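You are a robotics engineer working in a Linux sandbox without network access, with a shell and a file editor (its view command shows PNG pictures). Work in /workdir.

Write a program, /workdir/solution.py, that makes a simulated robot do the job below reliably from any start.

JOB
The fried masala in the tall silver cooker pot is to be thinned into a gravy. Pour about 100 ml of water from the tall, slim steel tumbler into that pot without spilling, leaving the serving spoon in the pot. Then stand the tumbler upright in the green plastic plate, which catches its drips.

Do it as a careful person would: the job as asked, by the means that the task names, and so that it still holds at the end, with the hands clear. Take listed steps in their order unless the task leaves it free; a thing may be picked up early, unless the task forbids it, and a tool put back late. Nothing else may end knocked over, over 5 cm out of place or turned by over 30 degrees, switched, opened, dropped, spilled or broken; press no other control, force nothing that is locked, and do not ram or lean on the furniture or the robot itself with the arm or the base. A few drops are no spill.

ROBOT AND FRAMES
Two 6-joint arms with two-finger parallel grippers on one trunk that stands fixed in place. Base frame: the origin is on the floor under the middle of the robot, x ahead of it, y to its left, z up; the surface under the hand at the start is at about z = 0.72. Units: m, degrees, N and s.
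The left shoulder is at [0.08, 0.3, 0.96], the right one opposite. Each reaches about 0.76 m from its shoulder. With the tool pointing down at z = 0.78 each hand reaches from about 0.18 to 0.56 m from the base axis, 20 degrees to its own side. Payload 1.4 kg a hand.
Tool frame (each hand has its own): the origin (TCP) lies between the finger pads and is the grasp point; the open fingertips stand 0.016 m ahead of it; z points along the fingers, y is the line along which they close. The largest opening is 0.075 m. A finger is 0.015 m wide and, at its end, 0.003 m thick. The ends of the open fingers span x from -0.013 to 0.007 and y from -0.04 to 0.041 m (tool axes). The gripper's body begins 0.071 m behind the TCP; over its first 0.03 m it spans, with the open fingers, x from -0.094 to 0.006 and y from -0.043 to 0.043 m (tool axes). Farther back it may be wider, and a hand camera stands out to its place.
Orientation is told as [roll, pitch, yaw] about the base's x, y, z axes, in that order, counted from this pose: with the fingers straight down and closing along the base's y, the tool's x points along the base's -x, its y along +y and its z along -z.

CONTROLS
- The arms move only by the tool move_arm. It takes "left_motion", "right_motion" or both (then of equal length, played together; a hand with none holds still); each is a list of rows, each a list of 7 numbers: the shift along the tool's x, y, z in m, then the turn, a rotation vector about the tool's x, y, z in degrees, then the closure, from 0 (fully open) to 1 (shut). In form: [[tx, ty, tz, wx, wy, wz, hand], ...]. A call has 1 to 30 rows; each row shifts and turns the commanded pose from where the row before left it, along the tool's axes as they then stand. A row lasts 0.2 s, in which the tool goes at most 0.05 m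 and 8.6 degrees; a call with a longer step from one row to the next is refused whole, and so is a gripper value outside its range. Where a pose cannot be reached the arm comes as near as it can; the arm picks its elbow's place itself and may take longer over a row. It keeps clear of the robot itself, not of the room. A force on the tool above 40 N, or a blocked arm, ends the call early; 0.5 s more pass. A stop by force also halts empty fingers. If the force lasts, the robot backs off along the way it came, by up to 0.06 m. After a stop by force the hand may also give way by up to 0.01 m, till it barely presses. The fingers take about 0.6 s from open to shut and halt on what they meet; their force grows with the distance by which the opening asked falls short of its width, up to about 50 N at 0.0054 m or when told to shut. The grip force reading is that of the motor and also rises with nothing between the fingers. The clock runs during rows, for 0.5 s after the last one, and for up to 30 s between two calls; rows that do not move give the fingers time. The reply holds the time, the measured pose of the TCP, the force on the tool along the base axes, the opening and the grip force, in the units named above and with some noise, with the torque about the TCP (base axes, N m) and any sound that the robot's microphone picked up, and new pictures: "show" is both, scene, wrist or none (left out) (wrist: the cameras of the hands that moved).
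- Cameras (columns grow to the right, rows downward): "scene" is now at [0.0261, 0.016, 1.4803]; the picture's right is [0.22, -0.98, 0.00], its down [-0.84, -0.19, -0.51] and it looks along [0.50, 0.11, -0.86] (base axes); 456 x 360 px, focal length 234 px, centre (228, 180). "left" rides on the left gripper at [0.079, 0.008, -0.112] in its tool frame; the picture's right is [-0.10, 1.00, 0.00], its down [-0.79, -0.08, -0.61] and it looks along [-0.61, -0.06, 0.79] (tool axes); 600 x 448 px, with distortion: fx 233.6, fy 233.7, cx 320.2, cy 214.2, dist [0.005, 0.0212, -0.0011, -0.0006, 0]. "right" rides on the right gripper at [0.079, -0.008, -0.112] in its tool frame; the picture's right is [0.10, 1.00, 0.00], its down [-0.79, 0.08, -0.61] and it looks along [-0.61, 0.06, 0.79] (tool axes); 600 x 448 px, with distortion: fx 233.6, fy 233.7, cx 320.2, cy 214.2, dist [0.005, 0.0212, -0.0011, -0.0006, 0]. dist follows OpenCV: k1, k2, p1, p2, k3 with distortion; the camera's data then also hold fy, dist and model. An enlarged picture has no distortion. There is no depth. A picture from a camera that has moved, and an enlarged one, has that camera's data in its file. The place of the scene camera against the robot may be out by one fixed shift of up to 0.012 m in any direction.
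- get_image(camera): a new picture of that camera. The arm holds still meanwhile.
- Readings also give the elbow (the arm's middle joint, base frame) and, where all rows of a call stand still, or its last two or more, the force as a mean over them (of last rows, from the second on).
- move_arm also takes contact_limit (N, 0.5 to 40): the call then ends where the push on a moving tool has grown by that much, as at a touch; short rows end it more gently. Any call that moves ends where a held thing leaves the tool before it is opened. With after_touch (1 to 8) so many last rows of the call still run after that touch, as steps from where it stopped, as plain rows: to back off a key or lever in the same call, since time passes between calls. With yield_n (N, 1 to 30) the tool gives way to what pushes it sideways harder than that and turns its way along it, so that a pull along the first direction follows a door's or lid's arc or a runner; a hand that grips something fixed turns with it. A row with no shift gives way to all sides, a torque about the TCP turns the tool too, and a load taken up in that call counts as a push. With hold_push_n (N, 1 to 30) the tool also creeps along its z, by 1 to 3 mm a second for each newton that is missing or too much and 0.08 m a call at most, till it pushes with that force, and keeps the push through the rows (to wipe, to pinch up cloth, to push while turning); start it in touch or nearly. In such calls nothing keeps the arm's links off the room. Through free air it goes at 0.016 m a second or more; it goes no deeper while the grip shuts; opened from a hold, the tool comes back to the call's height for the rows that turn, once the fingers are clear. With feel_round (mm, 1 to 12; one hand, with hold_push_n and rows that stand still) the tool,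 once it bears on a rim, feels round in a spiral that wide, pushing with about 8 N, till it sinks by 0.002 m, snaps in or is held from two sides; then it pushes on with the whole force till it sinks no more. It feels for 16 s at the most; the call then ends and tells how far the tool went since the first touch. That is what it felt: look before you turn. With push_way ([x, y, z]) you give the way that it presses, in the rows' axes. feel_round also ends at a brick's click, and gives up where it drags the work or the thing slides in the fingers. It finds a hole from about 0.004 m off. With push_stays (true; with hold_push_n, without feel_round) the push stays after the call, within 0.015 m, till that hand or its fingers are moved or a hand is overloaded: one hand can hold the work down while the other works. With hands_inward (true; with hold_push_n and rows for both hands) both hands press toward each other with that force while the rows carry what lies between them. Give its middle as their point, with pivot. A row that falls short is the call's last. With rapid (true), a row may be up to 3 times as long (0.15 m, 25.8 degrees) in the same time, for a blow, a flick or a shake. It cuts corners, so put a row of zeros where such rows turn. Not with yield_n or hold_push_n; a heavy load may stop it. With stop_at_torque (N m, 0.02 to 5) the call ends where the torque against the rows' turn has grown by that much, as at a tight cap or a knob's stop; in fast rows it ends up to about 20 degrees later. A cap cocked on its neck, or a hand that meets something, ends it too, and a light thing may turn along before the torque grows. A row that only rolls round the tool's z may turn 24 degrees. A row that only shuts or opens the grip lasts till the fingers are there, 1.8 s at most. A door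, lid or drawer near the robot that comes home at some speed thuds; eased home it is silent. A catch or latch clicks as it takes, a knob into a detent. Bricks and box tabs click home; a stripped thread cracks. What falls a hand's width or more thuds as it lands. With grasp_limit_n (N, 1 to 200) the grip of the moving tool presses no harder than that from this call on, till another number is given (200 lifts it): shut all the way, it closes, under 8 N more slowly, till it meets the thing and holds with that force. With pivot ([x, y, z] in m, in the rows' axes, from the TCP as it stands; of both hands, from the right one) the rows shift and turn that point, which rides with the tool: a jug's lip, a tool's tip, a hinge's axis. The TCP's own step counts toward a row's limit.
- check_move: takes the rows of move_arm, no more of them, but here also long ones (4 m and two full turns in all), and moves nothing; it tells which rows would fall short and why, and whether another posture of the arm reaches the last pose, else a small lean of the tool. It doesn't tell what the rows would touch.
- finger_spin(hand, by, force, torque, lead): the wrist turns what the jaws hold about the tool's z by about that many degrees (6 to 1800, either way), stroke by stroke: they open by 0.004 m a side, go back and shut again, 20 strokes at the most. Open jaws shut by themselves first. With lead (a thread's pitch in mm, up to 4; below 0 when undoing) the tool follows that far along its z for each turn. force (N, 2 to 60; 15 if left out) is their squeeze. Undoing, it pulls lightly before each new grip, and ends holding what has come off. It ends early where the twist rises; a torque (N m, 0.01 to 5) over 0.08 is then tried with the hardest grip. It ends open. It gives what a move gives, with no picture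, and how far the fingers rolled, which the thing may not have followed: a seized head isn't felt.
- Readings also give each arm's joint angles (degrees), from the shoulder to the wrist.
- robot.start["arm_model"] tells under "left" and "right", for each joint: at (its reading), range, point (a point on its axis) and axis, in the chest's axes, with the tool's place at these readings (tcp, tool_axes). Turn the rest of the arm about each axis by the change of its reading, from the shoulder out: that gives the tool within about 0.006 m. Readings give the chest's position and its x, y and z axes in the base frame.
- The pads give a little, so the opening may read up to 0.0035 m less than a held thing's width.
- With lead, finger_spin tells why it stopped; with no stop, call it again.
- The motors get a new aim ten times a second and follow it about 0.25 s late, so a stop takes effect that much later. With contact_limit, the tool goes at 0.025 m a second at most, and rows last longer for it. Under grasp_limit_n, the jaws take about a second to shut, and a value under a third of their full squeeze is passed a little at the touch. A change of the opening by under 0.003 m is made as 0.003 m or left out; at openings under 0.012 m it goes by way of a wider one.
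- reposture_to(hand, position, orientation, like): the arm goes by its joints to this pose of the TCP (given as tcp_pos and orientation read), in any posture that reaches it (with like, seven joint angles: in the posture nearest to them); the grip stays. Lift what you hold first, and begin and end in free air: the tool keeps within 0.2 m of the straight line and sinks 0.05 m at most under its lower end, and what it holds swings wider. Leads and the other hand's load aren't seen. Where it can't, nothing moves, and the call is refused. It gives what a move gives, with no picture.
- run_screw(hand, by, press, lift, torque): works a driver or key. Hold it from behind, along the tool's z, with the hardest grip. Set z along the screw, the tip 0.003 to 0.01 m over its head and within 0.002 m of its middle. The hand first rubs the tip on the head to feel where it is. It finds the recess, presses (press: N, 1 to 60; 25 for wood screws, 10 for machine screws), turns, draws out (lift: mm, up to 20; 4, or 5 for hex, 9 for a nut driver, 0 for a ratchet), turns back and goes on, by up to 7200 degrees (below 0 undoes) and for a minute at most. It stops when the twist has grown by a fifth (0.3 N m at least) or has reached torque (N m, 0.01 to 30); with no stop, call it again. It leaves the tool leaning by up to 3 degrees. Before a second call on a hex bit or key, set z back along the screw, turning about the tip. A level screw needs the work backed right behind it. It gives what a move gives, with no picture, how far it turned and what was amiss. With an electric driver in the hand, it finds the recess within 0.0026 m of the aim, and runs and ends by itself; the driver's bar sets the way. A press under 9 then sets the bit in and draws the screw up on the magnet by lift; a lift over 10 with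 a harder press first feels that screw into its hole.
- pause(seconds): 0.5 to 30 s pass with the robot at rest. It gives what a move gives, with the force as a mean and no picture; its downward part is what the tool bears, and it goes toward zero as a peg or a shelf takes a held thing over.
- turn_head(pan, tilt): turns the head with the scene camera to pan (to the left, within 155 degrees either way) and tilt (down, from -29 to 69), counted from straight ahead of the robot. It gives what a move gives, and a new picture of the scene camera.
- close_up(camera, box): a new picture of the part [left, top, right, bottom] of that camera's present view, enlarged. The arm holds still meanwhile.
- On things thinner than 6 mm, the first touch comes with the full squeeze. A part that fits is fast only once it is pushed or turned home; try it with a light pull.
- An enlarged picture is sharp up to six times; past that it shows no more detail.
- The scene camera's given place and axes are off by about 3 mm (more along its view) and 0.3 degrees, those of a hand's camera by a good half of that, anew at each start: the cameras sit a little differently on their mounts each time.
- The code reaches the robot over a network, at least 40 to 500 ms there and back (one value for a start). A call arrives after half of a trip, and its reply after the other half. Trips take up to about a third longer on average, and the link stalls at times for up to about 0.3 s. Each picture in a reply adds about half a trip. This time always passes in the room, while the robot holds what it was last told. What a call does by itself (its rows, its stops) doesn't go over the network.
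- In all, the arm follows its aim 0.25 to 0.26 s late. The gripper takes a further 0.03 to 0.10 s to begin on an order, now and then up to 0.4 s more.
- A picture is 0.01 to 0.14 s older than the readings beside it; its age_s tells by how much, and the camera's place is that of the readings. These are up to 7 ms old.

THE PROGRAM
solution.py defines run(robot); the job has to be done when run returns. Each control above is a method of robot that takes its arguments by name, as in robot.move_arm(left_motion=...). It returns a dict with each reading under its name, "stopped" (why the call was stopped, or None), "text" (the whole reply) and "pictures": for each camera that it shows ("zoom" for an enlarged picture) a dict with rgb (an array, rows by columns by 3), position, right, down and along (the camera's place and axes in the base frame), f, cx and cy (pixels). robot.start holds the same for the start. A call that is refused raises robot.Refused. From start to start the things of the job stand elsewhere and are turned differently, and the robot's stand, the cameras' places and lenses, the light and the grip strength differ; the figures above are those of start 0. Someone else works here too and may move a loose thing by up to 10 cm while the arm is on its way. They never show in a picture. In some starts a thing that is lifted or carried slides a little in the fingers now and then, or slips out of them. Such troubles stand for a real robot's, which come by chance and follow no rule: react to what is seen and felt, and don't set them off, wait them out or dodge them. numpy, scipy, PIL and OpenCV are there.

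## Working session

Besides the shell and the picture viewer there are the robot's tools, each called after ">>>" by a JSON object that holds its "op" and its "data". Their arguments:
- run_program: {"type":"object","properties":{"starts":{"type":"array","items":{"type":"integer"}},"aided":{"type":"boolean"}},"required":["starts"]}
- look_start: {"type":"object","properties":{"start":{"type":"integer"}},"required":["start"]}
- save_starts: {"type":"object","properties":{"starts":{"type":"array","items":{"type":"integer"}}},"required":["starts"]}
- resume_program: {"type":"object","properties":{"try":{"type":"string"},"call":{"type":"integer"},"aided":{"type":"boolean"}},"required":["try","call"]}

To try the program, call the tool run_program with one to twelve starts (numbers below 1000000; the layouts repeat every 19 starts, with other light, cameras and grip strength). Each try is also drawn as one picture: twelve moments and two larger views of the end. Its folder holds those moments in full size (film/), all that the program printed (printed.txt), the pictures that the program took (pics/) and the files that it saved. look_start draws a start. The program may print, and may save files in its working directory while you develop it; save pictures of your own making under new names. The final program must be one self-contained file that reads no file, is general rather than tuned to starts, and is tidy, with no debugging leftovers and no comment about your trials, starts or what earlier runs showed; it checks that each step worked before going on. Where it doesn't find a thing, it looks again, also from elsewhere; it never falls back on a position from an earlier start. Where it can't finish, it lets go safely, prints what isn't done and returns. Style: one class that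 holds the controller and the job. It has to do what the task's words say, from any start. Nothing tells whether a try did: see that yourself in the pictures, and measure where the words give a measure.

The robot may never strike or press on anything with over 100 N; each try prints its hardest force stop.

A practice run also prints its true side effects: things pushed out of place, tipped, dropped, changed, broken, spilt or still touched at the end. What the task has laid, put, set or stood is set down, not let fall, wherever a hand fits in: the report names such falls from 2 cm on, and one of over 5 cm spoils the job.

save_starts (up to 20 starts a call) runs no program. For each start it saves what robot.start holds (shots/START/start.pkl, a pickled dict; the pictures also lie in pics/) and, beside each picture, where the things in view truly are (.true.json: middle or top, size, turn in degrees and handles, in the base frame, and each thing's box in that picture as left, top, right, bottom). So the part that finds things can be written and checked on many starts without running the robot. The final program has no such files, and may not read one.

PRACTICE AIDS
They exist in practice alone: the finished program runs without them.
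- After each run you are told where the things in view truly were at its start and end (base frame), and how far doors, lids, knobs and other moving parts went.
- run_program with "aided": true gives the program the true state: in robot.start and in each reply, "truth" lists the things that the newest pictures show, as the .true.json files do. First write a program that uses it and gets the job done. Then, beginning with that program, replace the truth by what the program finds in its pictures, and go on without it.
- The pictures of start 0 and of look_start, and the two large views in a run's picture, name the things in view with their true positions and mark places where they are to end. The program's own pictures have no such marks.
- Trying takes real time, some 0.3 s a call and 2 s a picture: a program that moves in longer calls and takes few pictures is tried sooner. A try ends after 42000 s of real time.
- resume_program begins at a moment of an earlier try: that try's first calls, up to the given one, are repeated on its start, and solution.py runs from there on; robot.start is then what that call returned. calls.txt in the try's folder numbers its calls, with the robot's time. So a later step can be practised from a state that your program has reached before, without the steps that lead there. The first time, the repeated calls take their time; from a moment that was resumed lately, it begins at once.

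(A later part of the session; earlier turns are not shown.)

```bash
cd /workdir; cat build.sh; wc -l src/*.py solution.py; cat rep.sh; cat dev.py
```

```text
#!/bin/sh
# build.sh dev [True]  |  build.sh final
cd /workdir
if [ "$1" = final ]; then (cat src/*.py; printf '\n\ndef run(robot):\n    GravyJob(robot).run()\n') | grep -v 'self\.last = ' > solution.py
else (cat src/*.py; echo "MODE = '${2:-real}'; PEEK = ${3:-False}"; cat dev.py) > solution.py; fi
python3 -c "import ast;ast.parse(open('/workdir/solution.py').read())"; wc -l solution.py
    72 src/00_head.py
   190 src/10_motion.py
   210 src/20_vision.py
    70 src/25_gauge.py
   118 src/30_plan.py
   302 src/50_job.py
  1046 solution.py
  2008 total
for d in runs/$1_*; do echo ${d#runs/} 'fits' $(grep -E '^outline' $d/dev.txt | sed 's/.*score \([0-9.]*\).*/\1/' | tr '\n' ' ') '| held' $(grep -E '^outline sight_held' $d/dev.txt | sed 's/.* d \(\[[^]]*\]\) lean \(\[[^]]*\]\).*/\1\2/' | tr '\n' ' ') '| way' $(grep -c MAKEWAY $d/dev.txt) 'letgo' $(grep -c LETGO $d/dev.txt) 'stop' $(grep -cE 'STOPPED|text:' $d/dev.txt) '| water' $(grep -E '^water|^tip' $d/dev.txt | cut -d' ' -f2-5 | sed 's/score //;s/eps//' | tr '\n' ';') $(grep -E '^TIP|^END' $d/dev.txt| tr '\n' ' '); done

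import pickle, traceback
np.set_printoptions(precision=4, suppress=True, linewidth=190)
_LOG = open('dev.txt', 'w')
def say(*a): _LOG.write(' '.join(map(str, a)) + '\n'); _LOG.flush()
class Logged(GravyJob):
    def __init__(s, robot):
        super().__init__(robot); s.log = []; s.tag = ''; s.T = {}
    def call(s, name, **kw):
        import sys
        r = super().call(name, **kw)
        for t in r.get('truth') or []: s.T[t['name']] = t
        if r.get('stopped'): say('STOPPED', r['stopped'])
        if name == 'move_arm':
            extra = [l for l in r['text'].split('\n') if not l.startswith(('left_', 'right_', 'chest', 'head', 'time', 'left joints', 'right joints'))]
            if extra: say('   text:', extra)
        if r.get('pictures'):
            f = sys._getframe(1); names = []
            while f and len(names) < 4: names.append(f.f_code.co_name); f = f.f_back
            s.log.append(dict(tag=s.tag, via=names, cam=kw.get('camera'), pics=r['pictures'], truth=r.get('truth'), held=s.held, skew=s.skew,
                              read={k: v for k, v in s.state.items() if k not in ('pictures', 'truth', 'arm_model')}))
        if PEEK and name == 'pause' and kw.get('seconds', 0) >= 3:
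            p = s.pose('right')[0]; s.tag = 'peek'
            s.zoom('scene', p, 0.13); s.call('get_image', camera='left'); s.call('get_image', camera='right'); s.tag = ''
            say('PEEK force', s.state['right_contact_force'], 'true', s.T.get('steel tumbler'), 'read', s.in_hand()[0] - 0.064 * s.in_hand()[1][:, 2], s.tilt())
        return r
    def rep(s, tag, h='right'):
        p, R = s.pose(h); pa, Ra = s.forward(h, s.aim[h])[:2]
        say(f"{tag} t={s.state['time']} p={p} err={(1000*(p-pa)).round(1)} rot={Rotation.from_matrix(R@Ra.T).as_rotvec(degrees=True).round(1)} dq={(s.joints(h)-s.aim[h]).round(2)} q={s.joints(h).round()} w={s.state[h+'_gripper_width']}")
    def glide(s, *a, **k):
        super().glide(*a, **k); s.rep('  glide')
    def settle(s, hand, *a, **k):
        super().settle(hand, *a, **k); s.rep('  settle', hand)
    def search(s, name, middle, reach):
        r = super().search(name, middle, reach); say('search', name, np.round(middle, 3), r); return r
    def inspect(s, name, place, leniency=1.0):
        r = super().inspect(name, place, leniency); say('  inspect', name, place, r, 'score', round(s.last, 2), 'LENIENT' * (leniency > 1)); return r
    def fit_outline(s, mouth, frame, spread, least):
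        r = super().fit_outline(mouth, frame, spread, least); p, R = s.pose('right'); pic, b, w, (m, u) = s.last
        s.log[-1]['fit'] = (mouth, frame, spread, m, u, w)
        t = s.T.get('steel tumbler', {})
        say('outline', s.log[-1]['via'][3], 'd', (b[:3] * 1000).round(1), 'lean', b[3:].round(1), 'score', round(w, 2), 'tool', (R.T @ (m - p) * 1000).round(1), 'mouth', m, 'true', t.get('centre'), t.get('tilt'))
        return r
    def fit_rim(s, pic, mouth, frame, spread):
        m, w = super().fit_rim(pic, mouth, frame, spread); s.log[-1].update(m=mouth, frame=frame, rim=(m, w, spread))
        say('   rim', (frame.T @ (m - mouth) * 1000).round(1), round(w, 2)); return m, w
    def fit_water(s, pic, mouth, frame):
        ml, w = super().fit_water(pic, mouth, frame); s.log[-1].update(tag='g', water=(ml, w, s.last[1]))
        say('water', round(ml, 1), 'score', round(w, 2), 'eps', np.degrees(s.last[0][1:]).round(1), 'D', round(np.linalg.norm(mouth - pic['position']), 3), 'true tilt', s.T.get('steel tumbler', {}).get('tilt')); return ml, w
    def tip(s, goal):
        say('TIP at', s.state['time'])
        if MODE == 'dry':
            s.tilt_to(55); s.tilt_to(45); s.dry = True; return goal
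        r = super().tip(goal); say('tip goal', round(goal, 2), 'reached', round(r, 2)); return r
    def gauge(s, expected=None):
        if getattr(s, 'dry', False): s.full += 100; return s.left
        return super().gauge(expected)
    def plan_pour(s):
        if MODE == 'table': s.seen_at['pot'] = np.array([0.55, 0.0])
        r = super().plan_pour(); say('plan', s.place('pot'), r); return r
    def side_azimuth(s, mouth, steps):
        r = super().side_azimuth(mouth, steps); say('swing', round(r - s.bearing(mouth)), 'room', round(min(s.clearance(*p) for p in s.way(mouth, r, steps)), 3)); return r
    def make_way(s):
        say('MAKEWAY'); super().make_way()
    def still_there(s, name): return True if MODE == 'table' and name == 'pot' else super().still_there(name)
    def let_go(s):
        say('LETGO', traceback.format_exc()[-400:]); super().let_go()
    def attempt(s, what, *steps):
        def wrap(f):
            def g():
                try: f()
                except Exception: say('TROUBLE', traceback.format_exc()[-900:]); raise
            return g
        return super().attempt(what, *map(wrap, steps))
    def save(s): pickle.dump(s.log, open('log.pkl', 'wb'))


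def run(robot):
    J = Logged(robot)
    try:
        J.run(); say('END at', J.state['time']); J.tag = 'end'
        if 'pot' in J.seen_at: J.zoom('scene', np.r_[J.seen_at['pot'], 0.78], 0.17)
    finally: J.save()
```

```bash
cd /workdir; cat src/00_head.py src/10_motion.py src/50_job.py
```

```text
"""Pour about 100 ml from the steel tumbler into the cooker pot, then stand it in the plate.

The head camera finds pot, tumbler and plate. The right hand takes the tumbler from the side,
guided by its own camera, and pours in stages. Between the stages the left hand's camera looks
into the tumbler and measures the water that is left. Units: m, ml, N and degrees.
"""
import itertools

import cv2
import numpy as np
from scipy import ndimage, optimize
from scipy.spatial.transform import Rotation

UP = np.array([0.0, 0.0, 1.0])


class GravyJob:
    WANTED_ML = 100.0

    # The things: heights above the floor and sizes.
    TABLE_Z = 0.72
    POT_RIM_Z, POT_RIM_R, POT_OUTER_R = 0.855, 0.1035, 0.113
    PLATE_RIM_Z, PLATE_FLOOR_Z, PLATE_R = 0.739, 0.724, 0.08
    HEIGHT, RIM_R, RIM_LINE_R = 0.128, 0.033, 0.0326
    OUTSIDE = ([0.0, 0.004, 0.012, 0.124, 0.128], [0.033, 0.0315, 0.0303, 0.028, 0.0265])
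    INSIDE = ([0.0, 0.004, 0.012, 0.122], [0.0325, 0.0305, 0.02915, 0.0259])
    OUTLINE_PARTS = np.repeat(["side", "base", "near rim", "far rim", "face"], [40, 14, 14, 14, 20])
    EMPTY_WEIGHT = 0.75

    # The head camera: pan and tilt of its views; middle and half size of the area searched.
    HEAD_VIEWS = ((0, 52), (14, 58), (-16, 50))
    WORK_AREA = ((0.56, 0.0), (0.26, 0.46))

    # The grip: how far under the rim and short of the axis, and the fingers' slope.
    GRIP_DEPTH, GRIP_SHORT, GRIP_SLOPE = 0.056, 0.004, 21.0
    # The hand's ways to and from a standing tumbler, as (back, up, slope) from the grip.
    APPROACH = ((0.115, 0.115, 51), (0.07, 0.01, GRIP_SLOPE), (0.0, 0.0, GRIP_SLOPE))
    RETREAT = ((0.03, 0.008, 26), (0.07, 0.03, 40), (0.075, 0.14, 45))
    CARRY_Z, ASIDE = 0.97, np.array([0.45, -0.47, 0.99])

    # Pouring: tilts from upright, and about how much further than level with the lip water needs.
    GAUGE_TILT, MAX_TILT, CLING = 45.0, 87.0, 2.8
    GAUGE_DISTANCES = (0.21, 0.17, 0.25, 0.19)

    # The arms: joint stiffness (N m per degree), friction (as a lag in degrees), working ranges.
    JOINTS = [0, 1, 3, 4, 5, 6]
    STIFFNESS = np.radians([80.0, 80.0, 80.0, 10.0, 10.0, 10.0])
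    FRICTION = np.array([0.15, 0.6, 0.3, 0.25, 0.2, 0.1])
    EASY_RANGE = np.array([[-120, 120], [-60, 100], [27, 168], [-82, 82], [12, 168], [-110, 110]])
    TOOL_DOWN = np.diag([-1.0, 1.0, -1.0])
    LEFT_CAMERA = np.array([0.079, 0.008, -0.112])

    def __init__(self, robot):
        self.robot = robot
        self.state = robot.start
        self.chest = np.array(robot.start["chest position"])
        self.model = robot.start["arm_model"]
        hands = ("left", "right")
        self.aim = {h: self.joints(h) for h in hands}
        self.sent = {h: self.forward(h, self.aim[h])[:2] for h in hands}
        self.heading = {h: np.zeros(6) for h in hands}
        self.trim = {h: np.zeros(6) for h in hands}
        self.closure = {h: 0.0 for h in hands}
        self.load = {h: 0.0 for h in hands}
        self.first_pose = {h: self.pose(h) for h in hands}
        self.view = None
        self.seen_at = {}
        self.station = self.plan = None
        self.shift, self.skew = np.zeros(3), np.eye(3)
        self.held = None
        self.full = self.left = None

    # ------------------------------------------------------------------ geometry

    @staticmethod
    def turn(axis, degrees):
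        return cv2.Rodrigues(np.asarray(axis, float) * np.radians(degrees))[0]

    @staticmethod
    def unit(v):
        return v / np.linalg.norm(v, axis=-1, keepdims=True)

    @staticmethod
    def level(azimuth):
        return np.array([np.cos(np.radians(azimuth)), np.sin(np.radians(azimuth)), 0.0])

    @staticmethod
    def angle(a, b):
        return np.degrees(np.arctan2(np.linalg.norm(np.cross(a, b)), np.dot(a, b)))

    def sideways(self, azimuth, slope):
        """Tool axes with the fingers along an azimuth, sloping down and closing on the level."""
        return self.turn(UP, azimuth) @ self.turn([0, 1, 0], slope - 90) @ self.TOOL_DOWN

    def bearing(self, point):
        """Azimuth of a point as seen from the right arm's base."""
        dx, dy = (np.asarray(point)[:2] - self.chest[:2] - self.model["right"]["point"][0][:2])
        return np.degrees(np.arctan2(dy, dx))

    # ---------------------------------------------------------------- kinematics

    def joints(self, hand):
        return np.array(self.state[hand + "_joint angles"], float)[self.JOINTS]

    def pose(self, hand):
        angles = Rotation.from_euler("xyz", self.state[hand + "_orientation"], degrees=True)
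        return np.array(self.state[hand + "_tcp_pos"]), angles.as_matrix() @ self.TOOL_DOWN

    def forward(self, hand, q):
        """TCP, tool axes and Jacobian at these joint angles."""
        arm = self.model[hand]
        rot, shift, points, axes = np.eye(3), self.chest.copy(), [], []
        for j, value in zip(self.JOINTS, q):
            point, axis = np.array(arm["point"][j]), self.unit(np.array(arm["axis"][j]))
            points.append(rot @ point + shift)
            axes.append(rot @ axis)
            rot = rot @ self.turn(axis, value - arm["at"][j])
            shift = points[-1] - rot @ point
        tcp = rot @ arm["tcp"] + shift
        u, _, v = np.linalg.svd(rot @ np.transpose(arm["tool_axes"]))
        axes = np.array(axes)
        return tcp, u @ v, np.vstack([np.cross(axes, tcp - np.array(points)).T, axes.T])

    def inverse(self, hand, pos, axes, seed=None, slack=0.0):
        """Joint angles for a pose inside the working ranges (widened by slack), or None."""
        low, high = self.EASY_RANGE[:, 0] - slack, self.EASY_RANGE[:, 1] + slack
        q = np.clip(self.aim[hand] if seed is None else seed, low, high)
        weight = np.array([1, 1, 1, 0.2, 0.2, 0.2])
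        for _ in range(25):
            tcp, now, jacobian = self.forward(hand, q)
            miss = weight * np.r_[pos - tcp, Rotation.from_matrix(axes @ now.T).as_rotvec()]
            if np.linalg.norm(miss) < 1e-4:
                return q
            jacobian = jacobian * weight[:, None]
            step = np.linalg.solve(jacobian.T @ jacobian + 1e-5 * np.eye(6), jacobian.T @ miss)
            q = np.clip(q + np.degrees(step * min(1.0, 0.4 / np.abs(step).max())), low, high)
        return None

    def reachable(self, hand, poses):
        q = None
        for pos, axes in poses:
            q = self.inverse(hand, pos, axes, q)
            if q is None:
                return False
        return True

    # -------------------------------------------------------------------- motion

    def call(self, name, **arguments):
        reply = getattr(self.robot, name)(**arguments)
        if "right_tcp_pos" in reply:
            self.state = reply
        return reply

    def command(self, hand, q):
        """The pose to ask for so that the soft joints come to rest at q."""
        sag = self.load[hand] * self.forward(hand, q)[2][2] / self.STIFFNESS
        lead = sag + self.FRICTION * self.heading[hand] + self.trim[hand]
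        return self.forward(hand, q + lead)[:2]

    def rows(self, hand, path):
        rows = []
        for q in path:
            self.heading[hand] = np.clip(self.heading[hand] + (q - self.aim[hand]) / 0.2, -1, 1)
            self.aim[hand] = q
            (old, old_axes), (new, new_axes) = self.sent[hand], self.command(hand, q)
            spin = Rotation.from_matrix(old_axes.T @ new_axes).as_rotvec(degrees=True)
            parts = 1 + int(max(np.linalg.norm(new - old) / 0.048, np.linalg.norm(spin) / 8.3))
            for k in range(parts):
                frame = old_axes @ self.turn(spin, k / parts)
                step = np.r_[frame.T @ (new - old), spin] / parts
                rows.append([*map(float, step), self.closure[hand]])
            self.sent[hand] = new, new_axes
        return rows

    def play(self, paths, **options):
        """Run joint paths; False if the robot ended the motion early."""
        rows = {hand: self.rows(hand, path) for hand, path in paths.items()}
        count = max(map(len, rows.values()))
        for hand, some in rows.items():
            some += [[0.0] * 6 + [self.closure[hand]]] * (count - len(some))
        for first in range(0, count, 30):
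            motions = {hand + "_motion": some[first:first + 30] for hand, some in rows.items()}
            reply = self.call("move_arm", **motions, **options)
            if reply["stopped"] or "out of reach" in reply["text"]:
                for hand in paths:
                    self.aim[hand], self.trim[hand] = self.joints(hand), np.zeros(6)
                    self.heading[hand] = np.zeros(6)
                    self.sent[hand] = self.command(hand, self.aim[hand])
                return False
        return True

    def paced(self, hand, keys, speed, spin, joint_speed=60.0):
        """Resample a joint path into rows of 0.2 s that start and end gently."""
        keys = np.array([self.aim[hand], *keys])
        poses = [self.forward(hand, q) for q in keys]
        spans = [max(np.linalg.norm(b[0] - a[0]) / speed,
                     np.degrees(Rotation.from_matrix(b[1] @ a[1].T).magnitude()) / spin, 1e-6)
                 for a, b in zip(poses, poses[1:])]
        bends = np.abs(np.diff(keys[:, :3], axis=0)).max(axis=1)
        clock = np.r_[0, np.cumsum(np.maximum(spans, bends / joint_speed))]
        count = max(2, int(np.ceil(clock[-1] / 0.2 * 1.4)))
        pace = np.minimum(1, np.minimum(np.arange(count) + 0.5, count - 0.5 - np.arange(count))
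                          / (0.28 * count))
        times = clock[-1] * np.cumsum(pace) / pace.sum()
        return list(np.transpose([np.interp(times, clock, column) for column in keys.T]))

    def arc(self, hand, q):
        """The path that takes an empty hand joint by joint to these joint angles."""
        if q is None:
            raise RuntimeError(f"a pose is out of the {hand} arm's reach")
        return self.paced(hand, np.linspace(self.aim[hand], q, 12)[1:], 0.2, 35.0)

    def swing(self, **goals):
        if not self.play({hand: self.arc(hand, q) for hand, q in goals.items()}):
            raise RuntimeError("an arm was stopped on its way")

    def glide(self, poses, speed=0.12, spin=25.0, joint_speed=60.0, left=None):
        """Move the right TCP on straight lines through poses, and the left arm to joint angles."""
        hand = "right"
        q, keys = self.aim[hand], []
        pos, axes = self.forward(hand, q)[:2]
        for goal, goal_axes in poses:
            swing = Rotation.from_matrix(goal_axes @ axes.T).as_rotvec(degrees=True)
            count = 1 + int(max(np.linalg.norm(goal - pos) / 0.02, np.linalg.norm(swing) / 6))
            for t in np.arange(1, count + 1) / count:
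                found = self.inverse(hand, pos + t * (goal - pos), self.turn(swing, t) @ axes, q, 6)
                if found is not None:
                    q = found
                    keys.append(q)
            if found is None:
                raise RuntimeError(f"a pose is out of the {hand} arm's reach")
            pos, axes = goal, goal_axes
        paths = {hand: self.paced(hand, keys, speed, spin, joint_speed)}
        if left is not None:
            paths["left"] = self.arc("left", left)
        if not self.play(paths):
            raise RuntimeError("an arm was stopped on its way")

    def settle(self, hand, tolerance=0.002, rounds=2):
        """Trim the command until the readings agree with the aim."""
        for _ in range(rounds):
            miss = self.aim[hand] - self.joints(hand)
            offset = self.forward(hand, self.aim[hand])[2] @ np.radians(miss)
            if np.linalg.norm(offset * [1, 1, 1, 0.2, 0.2, 0.2]) < tolerance:
                break
            off = np.abs(miss) > 0.12
            self.trim[hand] += np.where(off, np.clip(miss, -2, 2), 0)
            self.heading[hand] = np.where(off, np.sign(miss), self.heading[hand])
            self.play({hand: [self.aim[hand]] * 2})

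    def set_load(self, weight):
        """Let the right arm's command take up or give off a weight without moving."""
        path = []
        for self.load["right"] in np.linspace(self.load["right"], weight, 4)[1:]:
            path += self.rows("right", [self.aim["right"]])
        self.call("move_arm", right_motion=path)

    def set_fingers(self, hand, closure, **options):
        self.closure[hand] = closure
        self.play({hand: [self.aim[hand]] * 4}, **options)


    # ------------------------------------------------------------ looking around

    def parked(self, hand):
        """Joint angles that leave the head camera a clear view of the table."""
        if hand == "left":
            return self.inverse(hand, np.array([0.33, 0.5, 1.02]), self.sideways(35, 60))
        return self.inverse(hand, self.ASIDE, self.sideways(self.bearing(self.ASIDE), 45))

    def park(self):
        poses = {hand: self.pose(hand) for hand in self.aim}
        self.swing(**{hand: self.inverse(hand, pos + 0.07 * UP, axes, slack=6)
                      for hand, (pos, axes) in poses.items()})
        self.swing(**{hand: self.parked(hand) for hand in poses})
        self.turn_head(*self.HEAD_VIEWS[0])

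    def turn_head(self, pan, tilt):
        self.view = self.call("turn_head", pan=pan, tilt=tilt)["pictures"]["scene"]

    def find(self, name, near=None):
        """Note where a thing is: sought near a place first, then all over the table in each view."""
        place = None if near is None else self.search(name, near, (0.125, 0.125))
        for view in self.HEAD_VIEWS:
            if place is None:
                self.turn_head(*view)
                place = self.search(name, *self.WORK_AREA)
        if place is None:
            raise RuntimeError(f"the {name} was not found")
        self.seen_at[name] = place

    def still_there(self, name):
        """Whether a thing, which the arm may partly hide, shows where it was last seen."""
        place = self.inspect(name, self.seen_at[name], leniency=1.7)
        return place is not None and np.linalg.norm(place - self.seen_at[name]) < 0.007

    def arrive(self, go, *names):
        """Make a move; if these things then do not show, take the arm aside and look for them again."""
        for _ in range(4):
            go()
            missing = {name: self.seen_at[name] for name in names if not self.still_there(name)}
            if not missing:
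                return
            self.make_way()
            for name, before in missing.items():
                self.find(name, before)
            if all(np.linalg.norm(self.seen_at[name] - missing[name]) < 0.007 for name in missing):
                return go()
        raise RuntimeError("the things do not stay in one place")

    def make_way(self):
        """Take the arms, with what they hold, out of the head camera's view of the table."""
        if self.gripping():
            self.carry([self.holding(self.turn(UP, self.bearing(self.ASIDE)), self.ASIDE + self.GRIP_DEPTH * UP)])
        else:
            self.swing(right=self.parked("right"))

    # -------------------------------------------------------- taking the tumbler

    def gripping(self):
        return self.closure["right"] > 0 and 0.048 < self.state["right_gripper_width"] < 0.069

    def in_hand(self, pose=None):
        """The held tumbler's mouth and axes, now or with the TCP at this pose."""
        pos, axes = pose or self.pose("right")
        return pos + axes @ self.held[0], axes @ self.held[1]

    def sight_standing(self, spread, level, least=0.33):
        """Correct the station by the right camera; the upright tumbler shows the hand's skew."""
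        (mouth, azimuth), (pos, axes) = self.station, self.pose("right")
        to_seen = axes @ self.skew.T @ axes.T
        seen = self.fit_outline(pos + to_seen @ (mouth - pos), to_seen @ self.turn(UP, azimuth), spread, least)
        if seen is None:
            raise RuntimeError("the hand's camera does not show the tumbler where it was")
        if level:
            self.skew = Rotation.align_vectors([axes.T @ UP], [axes.T @ seen[1]])[0].as_matrix()
        middle = pos + axes @ self.skew @ axes.T @ (seen[0] - self.GRIP_DEPTH * seen[1] - pos)
        self.station = middle + self.GRIP_DEPTH * UP, azimuth

    def sight_held(self):
        """Check that the tumbler is still held, and measure how it now sits in the fingers."""
        if not self.gripping():
            raise RuntimeError("the tumbler is no longer in the fingers")
        (mouth, frame), (pos, axes) = self.held, self.pose("right")
        axes = axes @ self.skew.T
        seen = self.fit_outline(pos + axes @ mouth, axes @ frame, (0.003, 0.001, 0.008, 0.7, 5.0), 0.35)
        if seen is not None:
            lean = Rotation.align_vectors([axes.T @ seen[1]], [frame[:, 2]])[0].as_matrix()
            self.held = axes.T @ (seen[0] - pos), lean @ frame

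    def hover(self):
        mouth = np.r_[self.place("tumbler"), self.TABLE_Z + self.HEIGHT]
        self.station = mouth, self.side_azimuth(mouth, self.APPROACH)
        self.swing(right=self.inverse("right", *self.way(*self.station, self.APPROACH)[0], slack=6))

    def reach_tumbler(self):
        """Bring the open fingers round the tumbler, looking at it anew before each step."""
        self.shift, self.skew = np.zeros(3), np.eye(3)
        for name in ("pot", "plate", "tumbler"):
            self.find(name)
        self.arrive(self.hover, "pot", "plate", "tumbler")
        self.sight_standing((0.012, 0.015, 0.017, 3.0, 4.0), level=True, least=0.24)
        self.glide(self.way(*self.station, self.APPROACH[1:2]))
        self.sight_standing((0.01, 0.01, 0.008, 3.0, 3.0), level=True)
        place = self.search("tumbler", self.station[0][:2], (0.03, 0.03))
        self.seen_at["tumbler"] = self.seen_at["tumbler"] if place is None else place
        for back, spread in ((0.048, (0.004, 0.005, 0.003, 1.5, 1.5)), (0.022, (0.002, 0.003, 0.002, 1.0, 1.0)),
                             (0.0, (0.0015, 0.002, 0.0015, 1.0, 1.0))):
            self.glide(self.way(*self.station, [(back, 0, self.GRIP_SLOPE)]), speed=0.04)
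            self.settle("right")
            self.sight_standing(spread, level=back > 0.03)

    def grasp(self):
        self.reach_tumbler()
        self.set_fingers("right", 1.0, grasp_limit_n=40)
        if not self.gripping():
            raise RuntimeError("the fingers did not close on the tumbler")
        (mouth, azimuth), (pos, axes) = self.station, self.pose("right")
        self.held = axes.T @ (mouth - pos), axes.T @ self.turn(UP, azimuth)
        self.shift = mouth - np.r_[self.seen_at["tumbler"], self.TABLE_Z + self.HEIGHT]
        if np.linalg.norm(self.shift[:2]) > 0.03:
            self.shift[:2] = 0.0
        self.set_load(self.weight())
        self.glide([(pos + 0.03 * UP, axes)], speed=0.04)
        self.sight_held()
        self.glide([(self.aloft(pos), axes)])

    def take_tumbler(self):
        for tries_left in (3, 2, 1, 0):
            try:
                return self.grasp()
            except RuntimeError:
                self.let_go()
                if not tries_left:
                    raise

    # ------------------------------------------------------------------- pouring

    def weight(self):
        return self.EMPTY_WEIGHT + 0.0098 * (150 if self.left is None else self.left)

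    def tilt(self):
        return self.angle(self.in_hand()[1][:, 2], UP)

    def tilt_to(self, goal, spin=25.0):
        """Tilt over the pot; the joints go slowly, as the hand dips while the arm stretches fast."""
        now = self.tilt()
        tilts = np.linspace(now, goal, 2 + int(abs(goal - now) / 8))[1:]
        self.glide([self.tilted(self.plan, t) for t in tilts], spin=spin, joint_speed=9.0)

    def carry_to_pot(self):
        """Bring the tumbler over the pot, at its gauging tilt."""
        self.plan = self.plan_pour()
        self.glide([self.tilted(self.plan, min(self.tilt(), self.GAUGE_TILT))])
        self.tilt_to(self.GAUGE_TILT)

    def watch(self, distance):
        """Bring the left camera this far from the tumbler's mouth; False if it cannot get there."""
        self.closure["left"] = 1.0
        q = self.watch_joints(self.plan, self.pose("right"), distance)
        if q is not None:
            self.swing(left=q)
        return q is not None

    def gauge(self, expected=None):
        """The water in the tumbler; an unclear or unexpected reading is taken again."""
        self.sight_held()
        readings = []
        for distance in self.GAUGE_DISTANCES:
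            if not self.watch(distance):
                continue
            mouth, frame = self.in_hand()
            mouth = self.fit_rim(self.zoom("left", mouth, 0.075), mouth, frame, 0.013)[0]
            picture = self.zoom("left", mouth, 0.043)
            mouth, rim_worth = self.fit_rim(picture, mouth, frame, 0.002)
            ml, water_worth = self.fit_water(picture, mouth, frame)
            if rim_worth > 0.35 and water_worth > 0.3:
                if water_worth > 0.4 and expected is not None and abs(ml - expected) < 10:
                    return ml
                agreeing = [other for other in readings if abs(other - ml) < 6]
                if agreeing:
                    return float(np.mean(agreeing + [ml]))
                readings.append(ml)
        raise RuntimeError("the water in the tumbler cannot be measured")

    def tip(self, goal):
        """Tilt slowly to this angle, let the water run and tilt back; gives the angle reached."""
        self.tilt_to(self.tilt_keeping(self.left), spin=15.0)
        self.tilt_to(goal, spin=5.0)
        short = goal - self.tilt()
        if short > 0.4:
            self.tilt_to(goal + short, spin=5.0)
        self.call("pause", seconds=1.5 if short > 0.4 else 2.5)
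        reached = self.tilt()
        self.tilt_to(self.GAUGE_TILT)
        return reached

    def pour(self):
        """Pour a little short of the amount, measure what is left, and top up if need be."""
        self.arrive(self.carry_to_pot, "pot")
        self.full = self.left = self.gauge()
        cling, aim = self.CLING, self.WANTED_ML - 2
        for _ in range(4):
            if not (self.still_there("pot") and self.can_pour(self.plan)):
                self.swing(left=self.parked("left"))
                self.arrive(self.carry_to_pot, "pot")
            wanted = self.full - aim
            reached = self.tip(min(self.tilt_keeping(wanted) + cling, self.MAX_TILT))
            before, self.left = self.left, self.gauge(wanted)
            self.load["right"] = self.weight()
            if self.full - self.left > self.WANTED_ML - 8:
                break
            cling = reached - self.tilt_keeping(self.left) if before - self.left > 3 else cling + 1.5
        if abs(self.full - self.left - self.WANTED_ML) > 15:
            raise RuntimeError(f"{self.full - self.left:.0f} ml were poured")

    # ------------------------------------------------------ setting the tumbler down

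    def carry(self, poses):
        """Raise the tumbler upright clear of the pot and carry it on; the left arm makes way."""
        (pos, axes), frame = self.pose("right"), self.in_hand()[1]
        upright = Rotation.align_vectors([UP], [frame[:, 2]])[0].as_matrix() @ axes
        back = 0.06 * self.level(self.bearing(pos)) if self.tilt() > 20 else 0.0
        brisk = self.left is not None and self.left < 80
        self.glide([(self.aloft(pos) - back, upright), *poses],
                   speed=0.18 if brisk else 0.12, spin=35 if brisk else 25, left=self.parked("left"))

    def carry_to(self, place, floor_z):
        """Bring the tumbler high above a place, then down near it."""
        mouth = np.r_[place, floor_z + self.HEIGHT]
        self.station = mouth, self.side_azimuth(mouth, self.APPROACH[-1:] + self.RETREAT)
        pos, axes = self.standing()
        self.carry([(self.aloft(pos), axes), (pos + 0.035 * UP, axes)])
        self.sight_held()

    def carry_to_plate(self):
        self.carry_to(self.place("plate"), self.PLATE_FLOOR_Z + self.shift[2])

    def lower(self):
        """Lower the tumbler at the station until the hand no longer follows its aim."""
        pos, axes = self.standing()
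        miss = self.pose("right")[0] - self.forward("right", self.aim["right"])[0]
        for depth in np.arange(0.011, 0.04, 0.005):
            self.glide([(pos - depth * UP - miss, axes)], speed=0.03)
            if self.pose("right")[0][2] > pos[2] - depth + 0.007:
                return
        raise RuntimeError("the tumbler did not touch down")

    def release(self):
        """Open the right hand, draw it back from the station and park it."""
        self.aim["right"], self.heading["right"] = self.joints("right"), np.zeros(6)
        self.set_load(0.0)
        self.set_fingers("right", 0.0)
        pos = self.pose("right")[0]
        if pos[2] < 0.88:
            mouth, azimuth = self.station
            back = (mouth - pos) @ self.level(azimuth) - self.GRIP_SHORT
            if back < 0.02:
                mouth = pos + self.GRIP_DEPTH * UP + self.GRIP_SHORT * self.level(azimuth)
            steps = [step for step in self.RETREAT if step[0] > min(back, 0.06)]
            self.glide(self.way(mouth, azimuth, steps), speed=0.09)
        self.swing(right=self.parked("right"))

    def let_go(self):
        """Set down at the station what the right hand holds, and take the hand away."""
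        if self.gripping() and self.in_hand()[0][2] > self.station[0][2] + 0.008:
            self.carry_to(self.station[0][:2], self.station[0][2] - self.HEIGHT)
            self.lower()
        self.release()

    def stand_in_plate(self):
        for _ in range(3):
            if not self.gripping():
                self.take_tumbler()
            self.arrive(self.carry_to_plate, "plate")
            self.lower()
            self.release()
            self.find("plate", self.seen_at["plate"])
            self.find("tumbler", self.seen_at["plate"])
            if np.linalg.norm(self.seen_at["tumbler"] - self.seen_at["plate"]) < 0.028:
                return
        raise RuntimeError("it was not seen standing in the plate")

    # ------------------------------------------------------------------- the job

    def attempt(self, what, *steps):
        try:
            for step in steps:
                step()
        except (RuntimeError, self.robot.Refused) as trouble:
            print(f"Not done: {what} ({trouble}).")
            return False
        return True

    def run(self):
        if not self.attempt("the whole job", self.park, self.take_tumbler):
            return
        if self.attempt("pouring about 100 ml into the pot", self.pour):
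            print(f"Poured {self.full - self.left:.0f} ml into the pot.")
        if self.attempt("standing the tumbler in the plate", self.stand_in_plate):
            print("The tumbler stands in the plate.")
        else:
            self.attempt("putting the tumbler down", self.let_go)
```

```bash
cd /workdir; cat src/20_vision.py src/25_gauge.py
```

```text
    # ------------------------------------------------------------------ pictures

    @staticmethod
    def project(picture, points):
        offset = np.asarray(points) - picture["position"]
        depth = np.maximum(offset @ picture["along"], 1e-4)
        x, y = offset @ picture["right"] / depth, offset @ picture["down"] / depth
        if picture.get("dist") is not None:
            k1, k2, p1, p2, k3 = picture["dist"]
            r2 = x * x + y * y
            gain = 1 + r2 * (k1 + r2 * (k2 + r2 * k3))
            x, y = (x * gain + 2 * p1 * x * y + p2 * (r2 + 2 * x * x),
                    y * gain + 2 * p2 * x * y + p1 * (r2 + 2 * y * y))
        return np.stack([picture["cx"] + picture["f"] * x,
                         picture["cy"] + (picture.get("fy") or picture["f"]) * y], axis=-1)

    @staticmethod
    def sample(image, pixels):
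        """The image's values at these pixels; not a number outside it."""
        places = [pixels[..., 1] - 0.5, pixels[..., 0] - 0.5]
        return ndimage.map_coordinates(image, places, order=1, mode="constant", cval=np.nan)

    @staticmethod
    def brightness(picture, blur):
        gray = picture["rgb"].astype(np.float32).mean(axis=2)
        return np.log(ndimage.gaussian_filter(gray, blur) + 12)

    @staticmethod
    def greenness(picture):
        """1 where the picture is clearly greener than its middling colour, else 0."""
        rgb = ndimage.gaussian_filter(picture["rgb"].astype(np.float32), (0.7, 0.7, 0))
        red, green, blue = np.moveaxis(rgb, 2, 0)
        index = (green - np.maximum(red, blue)) / (green + 30)
        return np.clip((index - np.percentile(index, 30) - 0.1) / 0.08, 0, 1)

    @staticmethod
    def edges(image, blurs):
        """For each blur, arrows across the sharp edges toward their bright side; shading is left out."""
        image = np.sqrt(image.astype(np.float32) + 30)
        fine, coarse = (np.array(np.gradient(ndimage.gaussian_filter(image, s))[::-1]) for s in (0.7, 3.5))
        strength = np.hypot(*fine) + 1e-6
        sharp = np.maximum(strength - 1.6 * np.maximum((fine * coarse).sum(axis=0), 0) / strength, 0)
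        arrows = fine / strength * sharp ** 2 / (sharp ** 2 + (0.08 + 2 * np.median(sharp)) ** 2)
        return {blur: ndimage.gaussian_filter(arrows, (0, blur, blur)) * np.hypot(blur, 1) for blur in blurs}

    def contrast(self, picture, arrows, points, outside):
        """How clear an edge runs along an outline: about 1 if brighter outside, -1 if inside."""
        pixels = self.project(picture, points)
        outward = self.unit(self.project(picture, outside) - pixels)
        return np.nan_to_num(sum(self.sample(arrows[k], pixels) * outward[..., k] for k in (0, 1)))

    @staticmethod
    def evolve(score, spread, scales):
        """The parameters, about zero, with the best score; coarse scales first."""
        random = np.random.default_rng(0)
        guesses, jitter = np.zeros((1, len(spread))), np.array(spread)
        for scale in scales:
            def worth(some):
                return score(some, scale) - 0.004 * ((some / spread) ** 2).sum(axis=1)
            pool = [guesses] + [random.choice(guesses, 2000) + random.normal(size=(2000, len(spread)))
                                * jitter * share for share in (1.2, 1.2, 1, 1, 1, 0.7, 0.7, 0.4)]
            scores = np.concatenate([worth(some) for some in pool])
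            keep = np.argsort(-scores)[:150]
            guesses, scores, jitter = np.vstack(pool)[keep], scores[keep], jitter * 0.2
            for _ in range(40):
                a, b, c = random.choice(guesses, (3, len(guesses)))
                trials = np.where(random.random((len(a), 1)) < 0.5, a, guesses)
                trials = trials + random.uniform(0.1, 0.7, (len(a), 1)) * (b - c)
                trial_scores = worth(trials)
                better = trial_scores > scores
                guesses[better], scores[better] = trials[better], trial_scores[better]
        return guesses[scores.argmax()], scores.max()

    def zoom(self, camera, point, radius):
        """An enlarged picture that just holds a ball of this radius."""
        view = self.view
        if camera != "scene":
            view = self.robot.start["pictures"][camera]
            (pos, axes), (first_pos, first_axes) = self.pose(camera), self.first_pose[camera]
            point = first_pos + first_axes @ axes.T @ (point - pos)
        size = np.array(view["rgb"].shape[1::-1])
        span = view["f"] * radius / ((point - view["position"]) @ view["along"])
        half = size * np.clip(span / size[1], 1 / 12, 0.5)
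        middle = np.clip(self.project(view, point), half, size - half)
        box = [round(float(v)) for v in (*(middle - half), *(middle + half))]
        return self.call("close_up", camera=camera, box=box)["pictures"]["zoom"]

    # ------------------------------------------------ finding with the head camera

    def rings(self, picture, image, middles, height, radii):
        """The image along level circles about each of these middles."""
        ring = np.array([self.level(a) for a in np.arange(48) * 7.5])
        middles = np.c_[middles, np.full(len(middles), height)][:, None]
        return [self.sample(image, self.project(picture, middles + r * ring)) for r in radii]

    def pot_score(self, picture, middles, close):
        """How much of the pot's thin bright rim shows about each middle."""
        radii = self.POT_RIM_R + np.array([-0.0115, 0, 0.0145])
        inner, rim, outer = self.rings(picture, self.brightness(picture, 0.7), middles,
                                       self.POT_RIM_Z, radii)
        return np.nan_to_num(np.clip((rim - np.maximum(inner, outer)) / 0.3, 0, 1)).mean(axis=1)

    def plate_score(self, picture, middles, close):
        """How much of the plate's green edge shows about each middle."""
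        inner, outer = self.rings(picture, self.greenness(picture), middles, self.PLATE_RIM_Z,
                                  self.PLATE_R + np.array([-0.004, 0.004]))
        return np.nan_to_num(inner - outer).mean(axis=1)

    def tumbler_score(self, picture, middles, close):
        """How much a dark mouth in a thin bright rim shows about each middle."""
        radii = (0.0275, 0.032, 0.0365) if close else (0.024, 0.0315, 0.038)
        inner, rim, outer = self.rings(picture, self.brightness(picture, 0.6 * close), middles,
                                       self.TABLE_Z + self.HEIGHT, radii)
        if close:
            score = np.clip((rim - np.maximum(inner, outer)) / 0.5, 0, 1)
        else:
            score = (2 * np.clip((rim - inner) / 0.6, 0, 1) + np.clip((outer - inner) / 0.4, -0.5, 1)
                     + np.clip((rim - outer) / 0.15, 0, 1)) / 4
        return np.nan_to_num(score).mean(axis=1)

    @staticmethod
    def best_places(score, middle, reach, step, count=1):
        """The best separate peaks of a score over a patch of the table, with their scores."""
        spans = [m + np.arange(-r, r + step / 2, step) for m, r in zip(middle, reach)]
        places = np.stack(np.meshgrid(*spans), axis=-1).reshape(-1, 2)
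        scores, peaks = score(places), []
        for _ in range(count):
            top = scores.max()
            near = np.linalg.norm(places - places[scores.argmax()], axis=1) < 0.02
            weights = near * np.clip(scores - top + 0.04, 0, None)
            peaks.append((weights @ places / weights.sum(), top))
            scores[near] = -1
        return peaks

    def looks(self, name):
        """How to tell a thing: its score, height, radius, search step and least score."""
        return {"pot": (self.pot_score, self.POT_RIM_Z, self.POT_OUTER_R, 0.005, 0.45),
                "plate": (self.plate_score, self.PLATE_RIM_Z, self.PLATE_R, 0.005, 0.4),
                "tumbler": (self.tumbler_score, self.TABLE_Z + self.HEIGHT, self.RIM_R, 0.003, 0.33)}[name]

    def inspect(self, name, place, leniency=1.0):
        """A thing's middle in a close view of this place, or None."""
        score, height, radius, step, least = self.looks(name)
        close = self.zoom("scene", np.r_[place, height], 1.3 * radius + 0.02)
        (place, worth), = self.best_places(lambda m: score(close, m, True), place,
                                           (2.5 * step,) * 2, step / 5)
        self.last = worth
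        return place if worth * leniency > least else None

    def search(self, name, middle, reach):
        """A thing's middle on this patch of the table, or None."""
        score, height, radius, step, _ = self.looks(name)
        wide = self.zoom("scene", np.r_[middle, height], reach[0] + radius)
        for guess, _ in self.best_places(lambda m: score(wide, m, False), middle, reach, step, 4):
            place = self.inspect(name, guess)
            if place is not None:
                return place
        return None

    # ---------------------------------------- the tumbler in the right hand's camera

    def outline(self, eye, mouths, axes):
        """The tumbler seen from the side: points of its outline, points just outside them, how
        much an edge counts there that is darker outside, and points on the wall's face."""
        mouths, axes = mouths[:, None], axes[:, None]
        above = ((eye - mouths) * axes).sum(axis=-1, keepdims=True)
        toward = eye - mouths - above * axes
        distance = np.linalg.norm(toward, axis=-1)
        toward, beside = self.unit(toward), np.cross(axes, self.unit(toward))
        part = self.OUTLINE_PARTS
        side, arc = np.linspace(0.003, self.HEIGHT - 0.006, 20), np.linspace(-0.9, 0.9, 14)
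        depth = np.r_[side, side, 0 * arc + self.HEIGHT, 0 * arc, 0 * arc, np.linspace(0.006, 0.11, 20)]
        share = np.r_[0 * side + 1, 0 * side - 1, arc, arc, arc + 0.06, np.tile([-0.3, 0, 0.3, 0], 5)]
        radius = np.interp(depth, *self.OUTSIDE)
        angle = (share * np.arccos(np.minimum(radius / distance, 1)))[..., None]
        behind = (above > 0) & (part == "far rim")[:, None]
        outward = np.where(behind, -1, 1) * np.cos(angle) * toward + np.sin(angle) * beside
        points = mouths - depth[:, None] * axes + radius[:, None] * outward
        away = np.where((part == "side")[:, None], outward, np.where(depth > 0, -1, 1)[:, None] * axes)
        reverse, edge = np.where(behind[..., 0] | (depth > 0.02), 0.8, 0.0), part != "face"
        return points[:, edge], (points + 0.001 * away)[:, edge], reverse[:, edge], points[:, ~edge]

    def fit_outline(self, mouth, frame, spread, least):
        """The tumbler's mouth and axis as the right camera has them, or None.

        It shows as edges along its outline with none on the wall between them; from close by the
        gripper hides its rim. The spread tells how far off the guess may be: along the frame's
        axes, then in degrees about its level ones.
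        """
        picture = self.zoom("right", mouth - 0.065 * frame[:, 2], 0.088 + 2.5 * spread[2])
        edges = self.edges(picture["rgb"].mean(axis=2), (4.0, 1.8, 0.8))
        clutter = ndimage.gaussian_filter(np.hypot(*edges[0.8]), 4.0)
        clutter = np.maximum(clutter - 1.3 * np.percentile(clutter, 25), 0)
        close = np.linalg.norm(np.cross(picture["position"] - mouth, frame[:, 2])) < 0.148
        weights = [0.2 if close and "rim" in part else 1.0 for part in self.OUTLINE_PARTS if part != "face"]

        def places(guesses):
            axes = Rotation.from_rotvec(guesses[:, 3:] @ frame.T[:2], degrees=True).apply(frame[:, 2])
            return mouth + guesses[:, :3] @ frame.T + self.GRIP_DEPTH * (axes - frame[:, 2]), axes

        def score(guesses, blur):
            points, outside, reverse, face = self.outline(picture["position"], *places(guesses))
            edge = self.contrast(picture, edges[blur], points, outside)
            marks = 0 if close else np.nan_to_num(self.sample(clutter, self.project(picture, face))).mean(axis=1)
            return np.average(np.maximum(edge, -reverse * edge), axis=1, weights=weights) - 1.5 * marks

        best, worth = self.evolve(score, np.array(spread), edges)
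        self.last = picture, best, worth, [value[0] for value in places(best[None])]
        return [value[0] for value in places(best[None])] if worth > least else None

    # ------------------------------------------ the water in the left hand's camera

    def water_ml(self, depth, slope):
        """The water under a surface that meets the axis at this depth and has this slope."""
        depths = np.linspace(0, self.INSIDE[0][-1], 500)
        radii = np.interp(depths, *self.INSIDE)
        edge = np.clip((depth - depths) / slope / radii, -1, 1)
        areas = radii ** 2 * (np.arccos(edge) - edge * np.sqrt(1 - edge ** 2))
        return 1e6 * areas.mean() * depths[-1]

    def kept_ml(self, tilt):
        """The most that the tumbler holds at this tilt."""
        slope = np.tan(np.radians(tilt))
        return self.water_ml(min(d + r * slope for d, r in zip(*self.INSIDE)), slope)

    def tilt_keeping(self, ml):
        tilts = np.arange(89.5, 10, -0.5)
        return float(np.interp(ml, [self.kept_ml(t) for t in tilts], tilts))

    def fit_rim(self, picture, mouth, frame, spread):
        """The middle of the mouth, from the bright line round its dark inside, and the score."""
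        ring = np.array([self.level(a) for a in np.arange(72) * 5.0]) @ frame.T
        scales = (0.0016, 0.0007) if spread > 0.005 else (0.0007, 0.0004)
        pixel = np.linalg.norm(mouth - picture["position"]) / picture["f"]
        images = {scale: self.brightness(picture, 0.4 * scale / pixel) for scale in scales}

        def score(guesses, scale):
            middles = mouth + (guesses * [1, 1, 1.3] @ frame.T)[:, None]
            dark, inner, rim, outer = (
                self.sample(images[scale], self.project(picture, middles + r * ring))
                for r in self.RIM_LINE_R + np.array([-0.0045, -scale, 0, scale]))
            parts = np.tanh((rim - dark) / 0.5) + np.tanh((rim - inner) / 0.25) + np.tanh((rim - outer) / 0.25)
            return np.nan_to_num(parts).mean(axis=1) / 3

        best, worth = self.evolve(score, np.full(3, spread), scales)
        return mouth + frame @ (best * [1, 1, 1.3]), worth

    def waterline(self, depth, slope):
        """The water's edge in the tumbler's axes, as points and points just outside them."""
        ring = np.array([self.level(a)[:2] for a in np.arange(72) * 5.0])
        depths, floor = depth[:, None], self.INSIDE[0][-1]
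        for _ in range(3):
            radii = np.interp(depths, *self.INSIDE)
            depths = depth[:, None] - radii * (ring @ slope)
        on_floor = np.maximum(depths - floor, 0)[..., None]
        flat = radii[..., None] * ring + on_floor * slope / (slope @ slope)
        outward = np.where(on_floor > 0, -self.unit(slope), ring)
        heights = -np.minimum(depths, floor)[..., None]
        return [np.concatenate([flat + gap * outward, heights], axis=-1) for gap in (0, 0.001)]

    def fit_water(self, picture, mouth, frame):
        """The water in the tumbler, from its sharp bluish patch on the dark steel, and the score."""
        edges = self.edges(picture["rgb"][..., 2], (2.5, 0.8))
        slope = -frame[2, :2] / frame[2, 2]

        def depth(guesses):
            return np.clip(0.085 + guesses[:, 0], 0.025, 0.13)

        def edge(guesses):
            frames = frame @ Rotation.from_rotvec(guesses[:, 1:] @ np.eye(3)[:2]).as_matrix()
            return [mouth + points @ frames.transpose(0, 2, 1)
                    for points in self.waterline(depth(guesses), slope)]

        def score(guesses, blur):
            return -self.contrast(picture, edges[blur], *edge(guesses)).mean(axis=1)

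        best, worth = self.evolve(score, np.array([0.025, 0.06, 0.06]), edges)
        self.last = best, edge(best[None])[0], depth(best[None])[0], slope
        return self.water_ml(depth(best[None])[0], np.linalg.norm(slope)), worth
```

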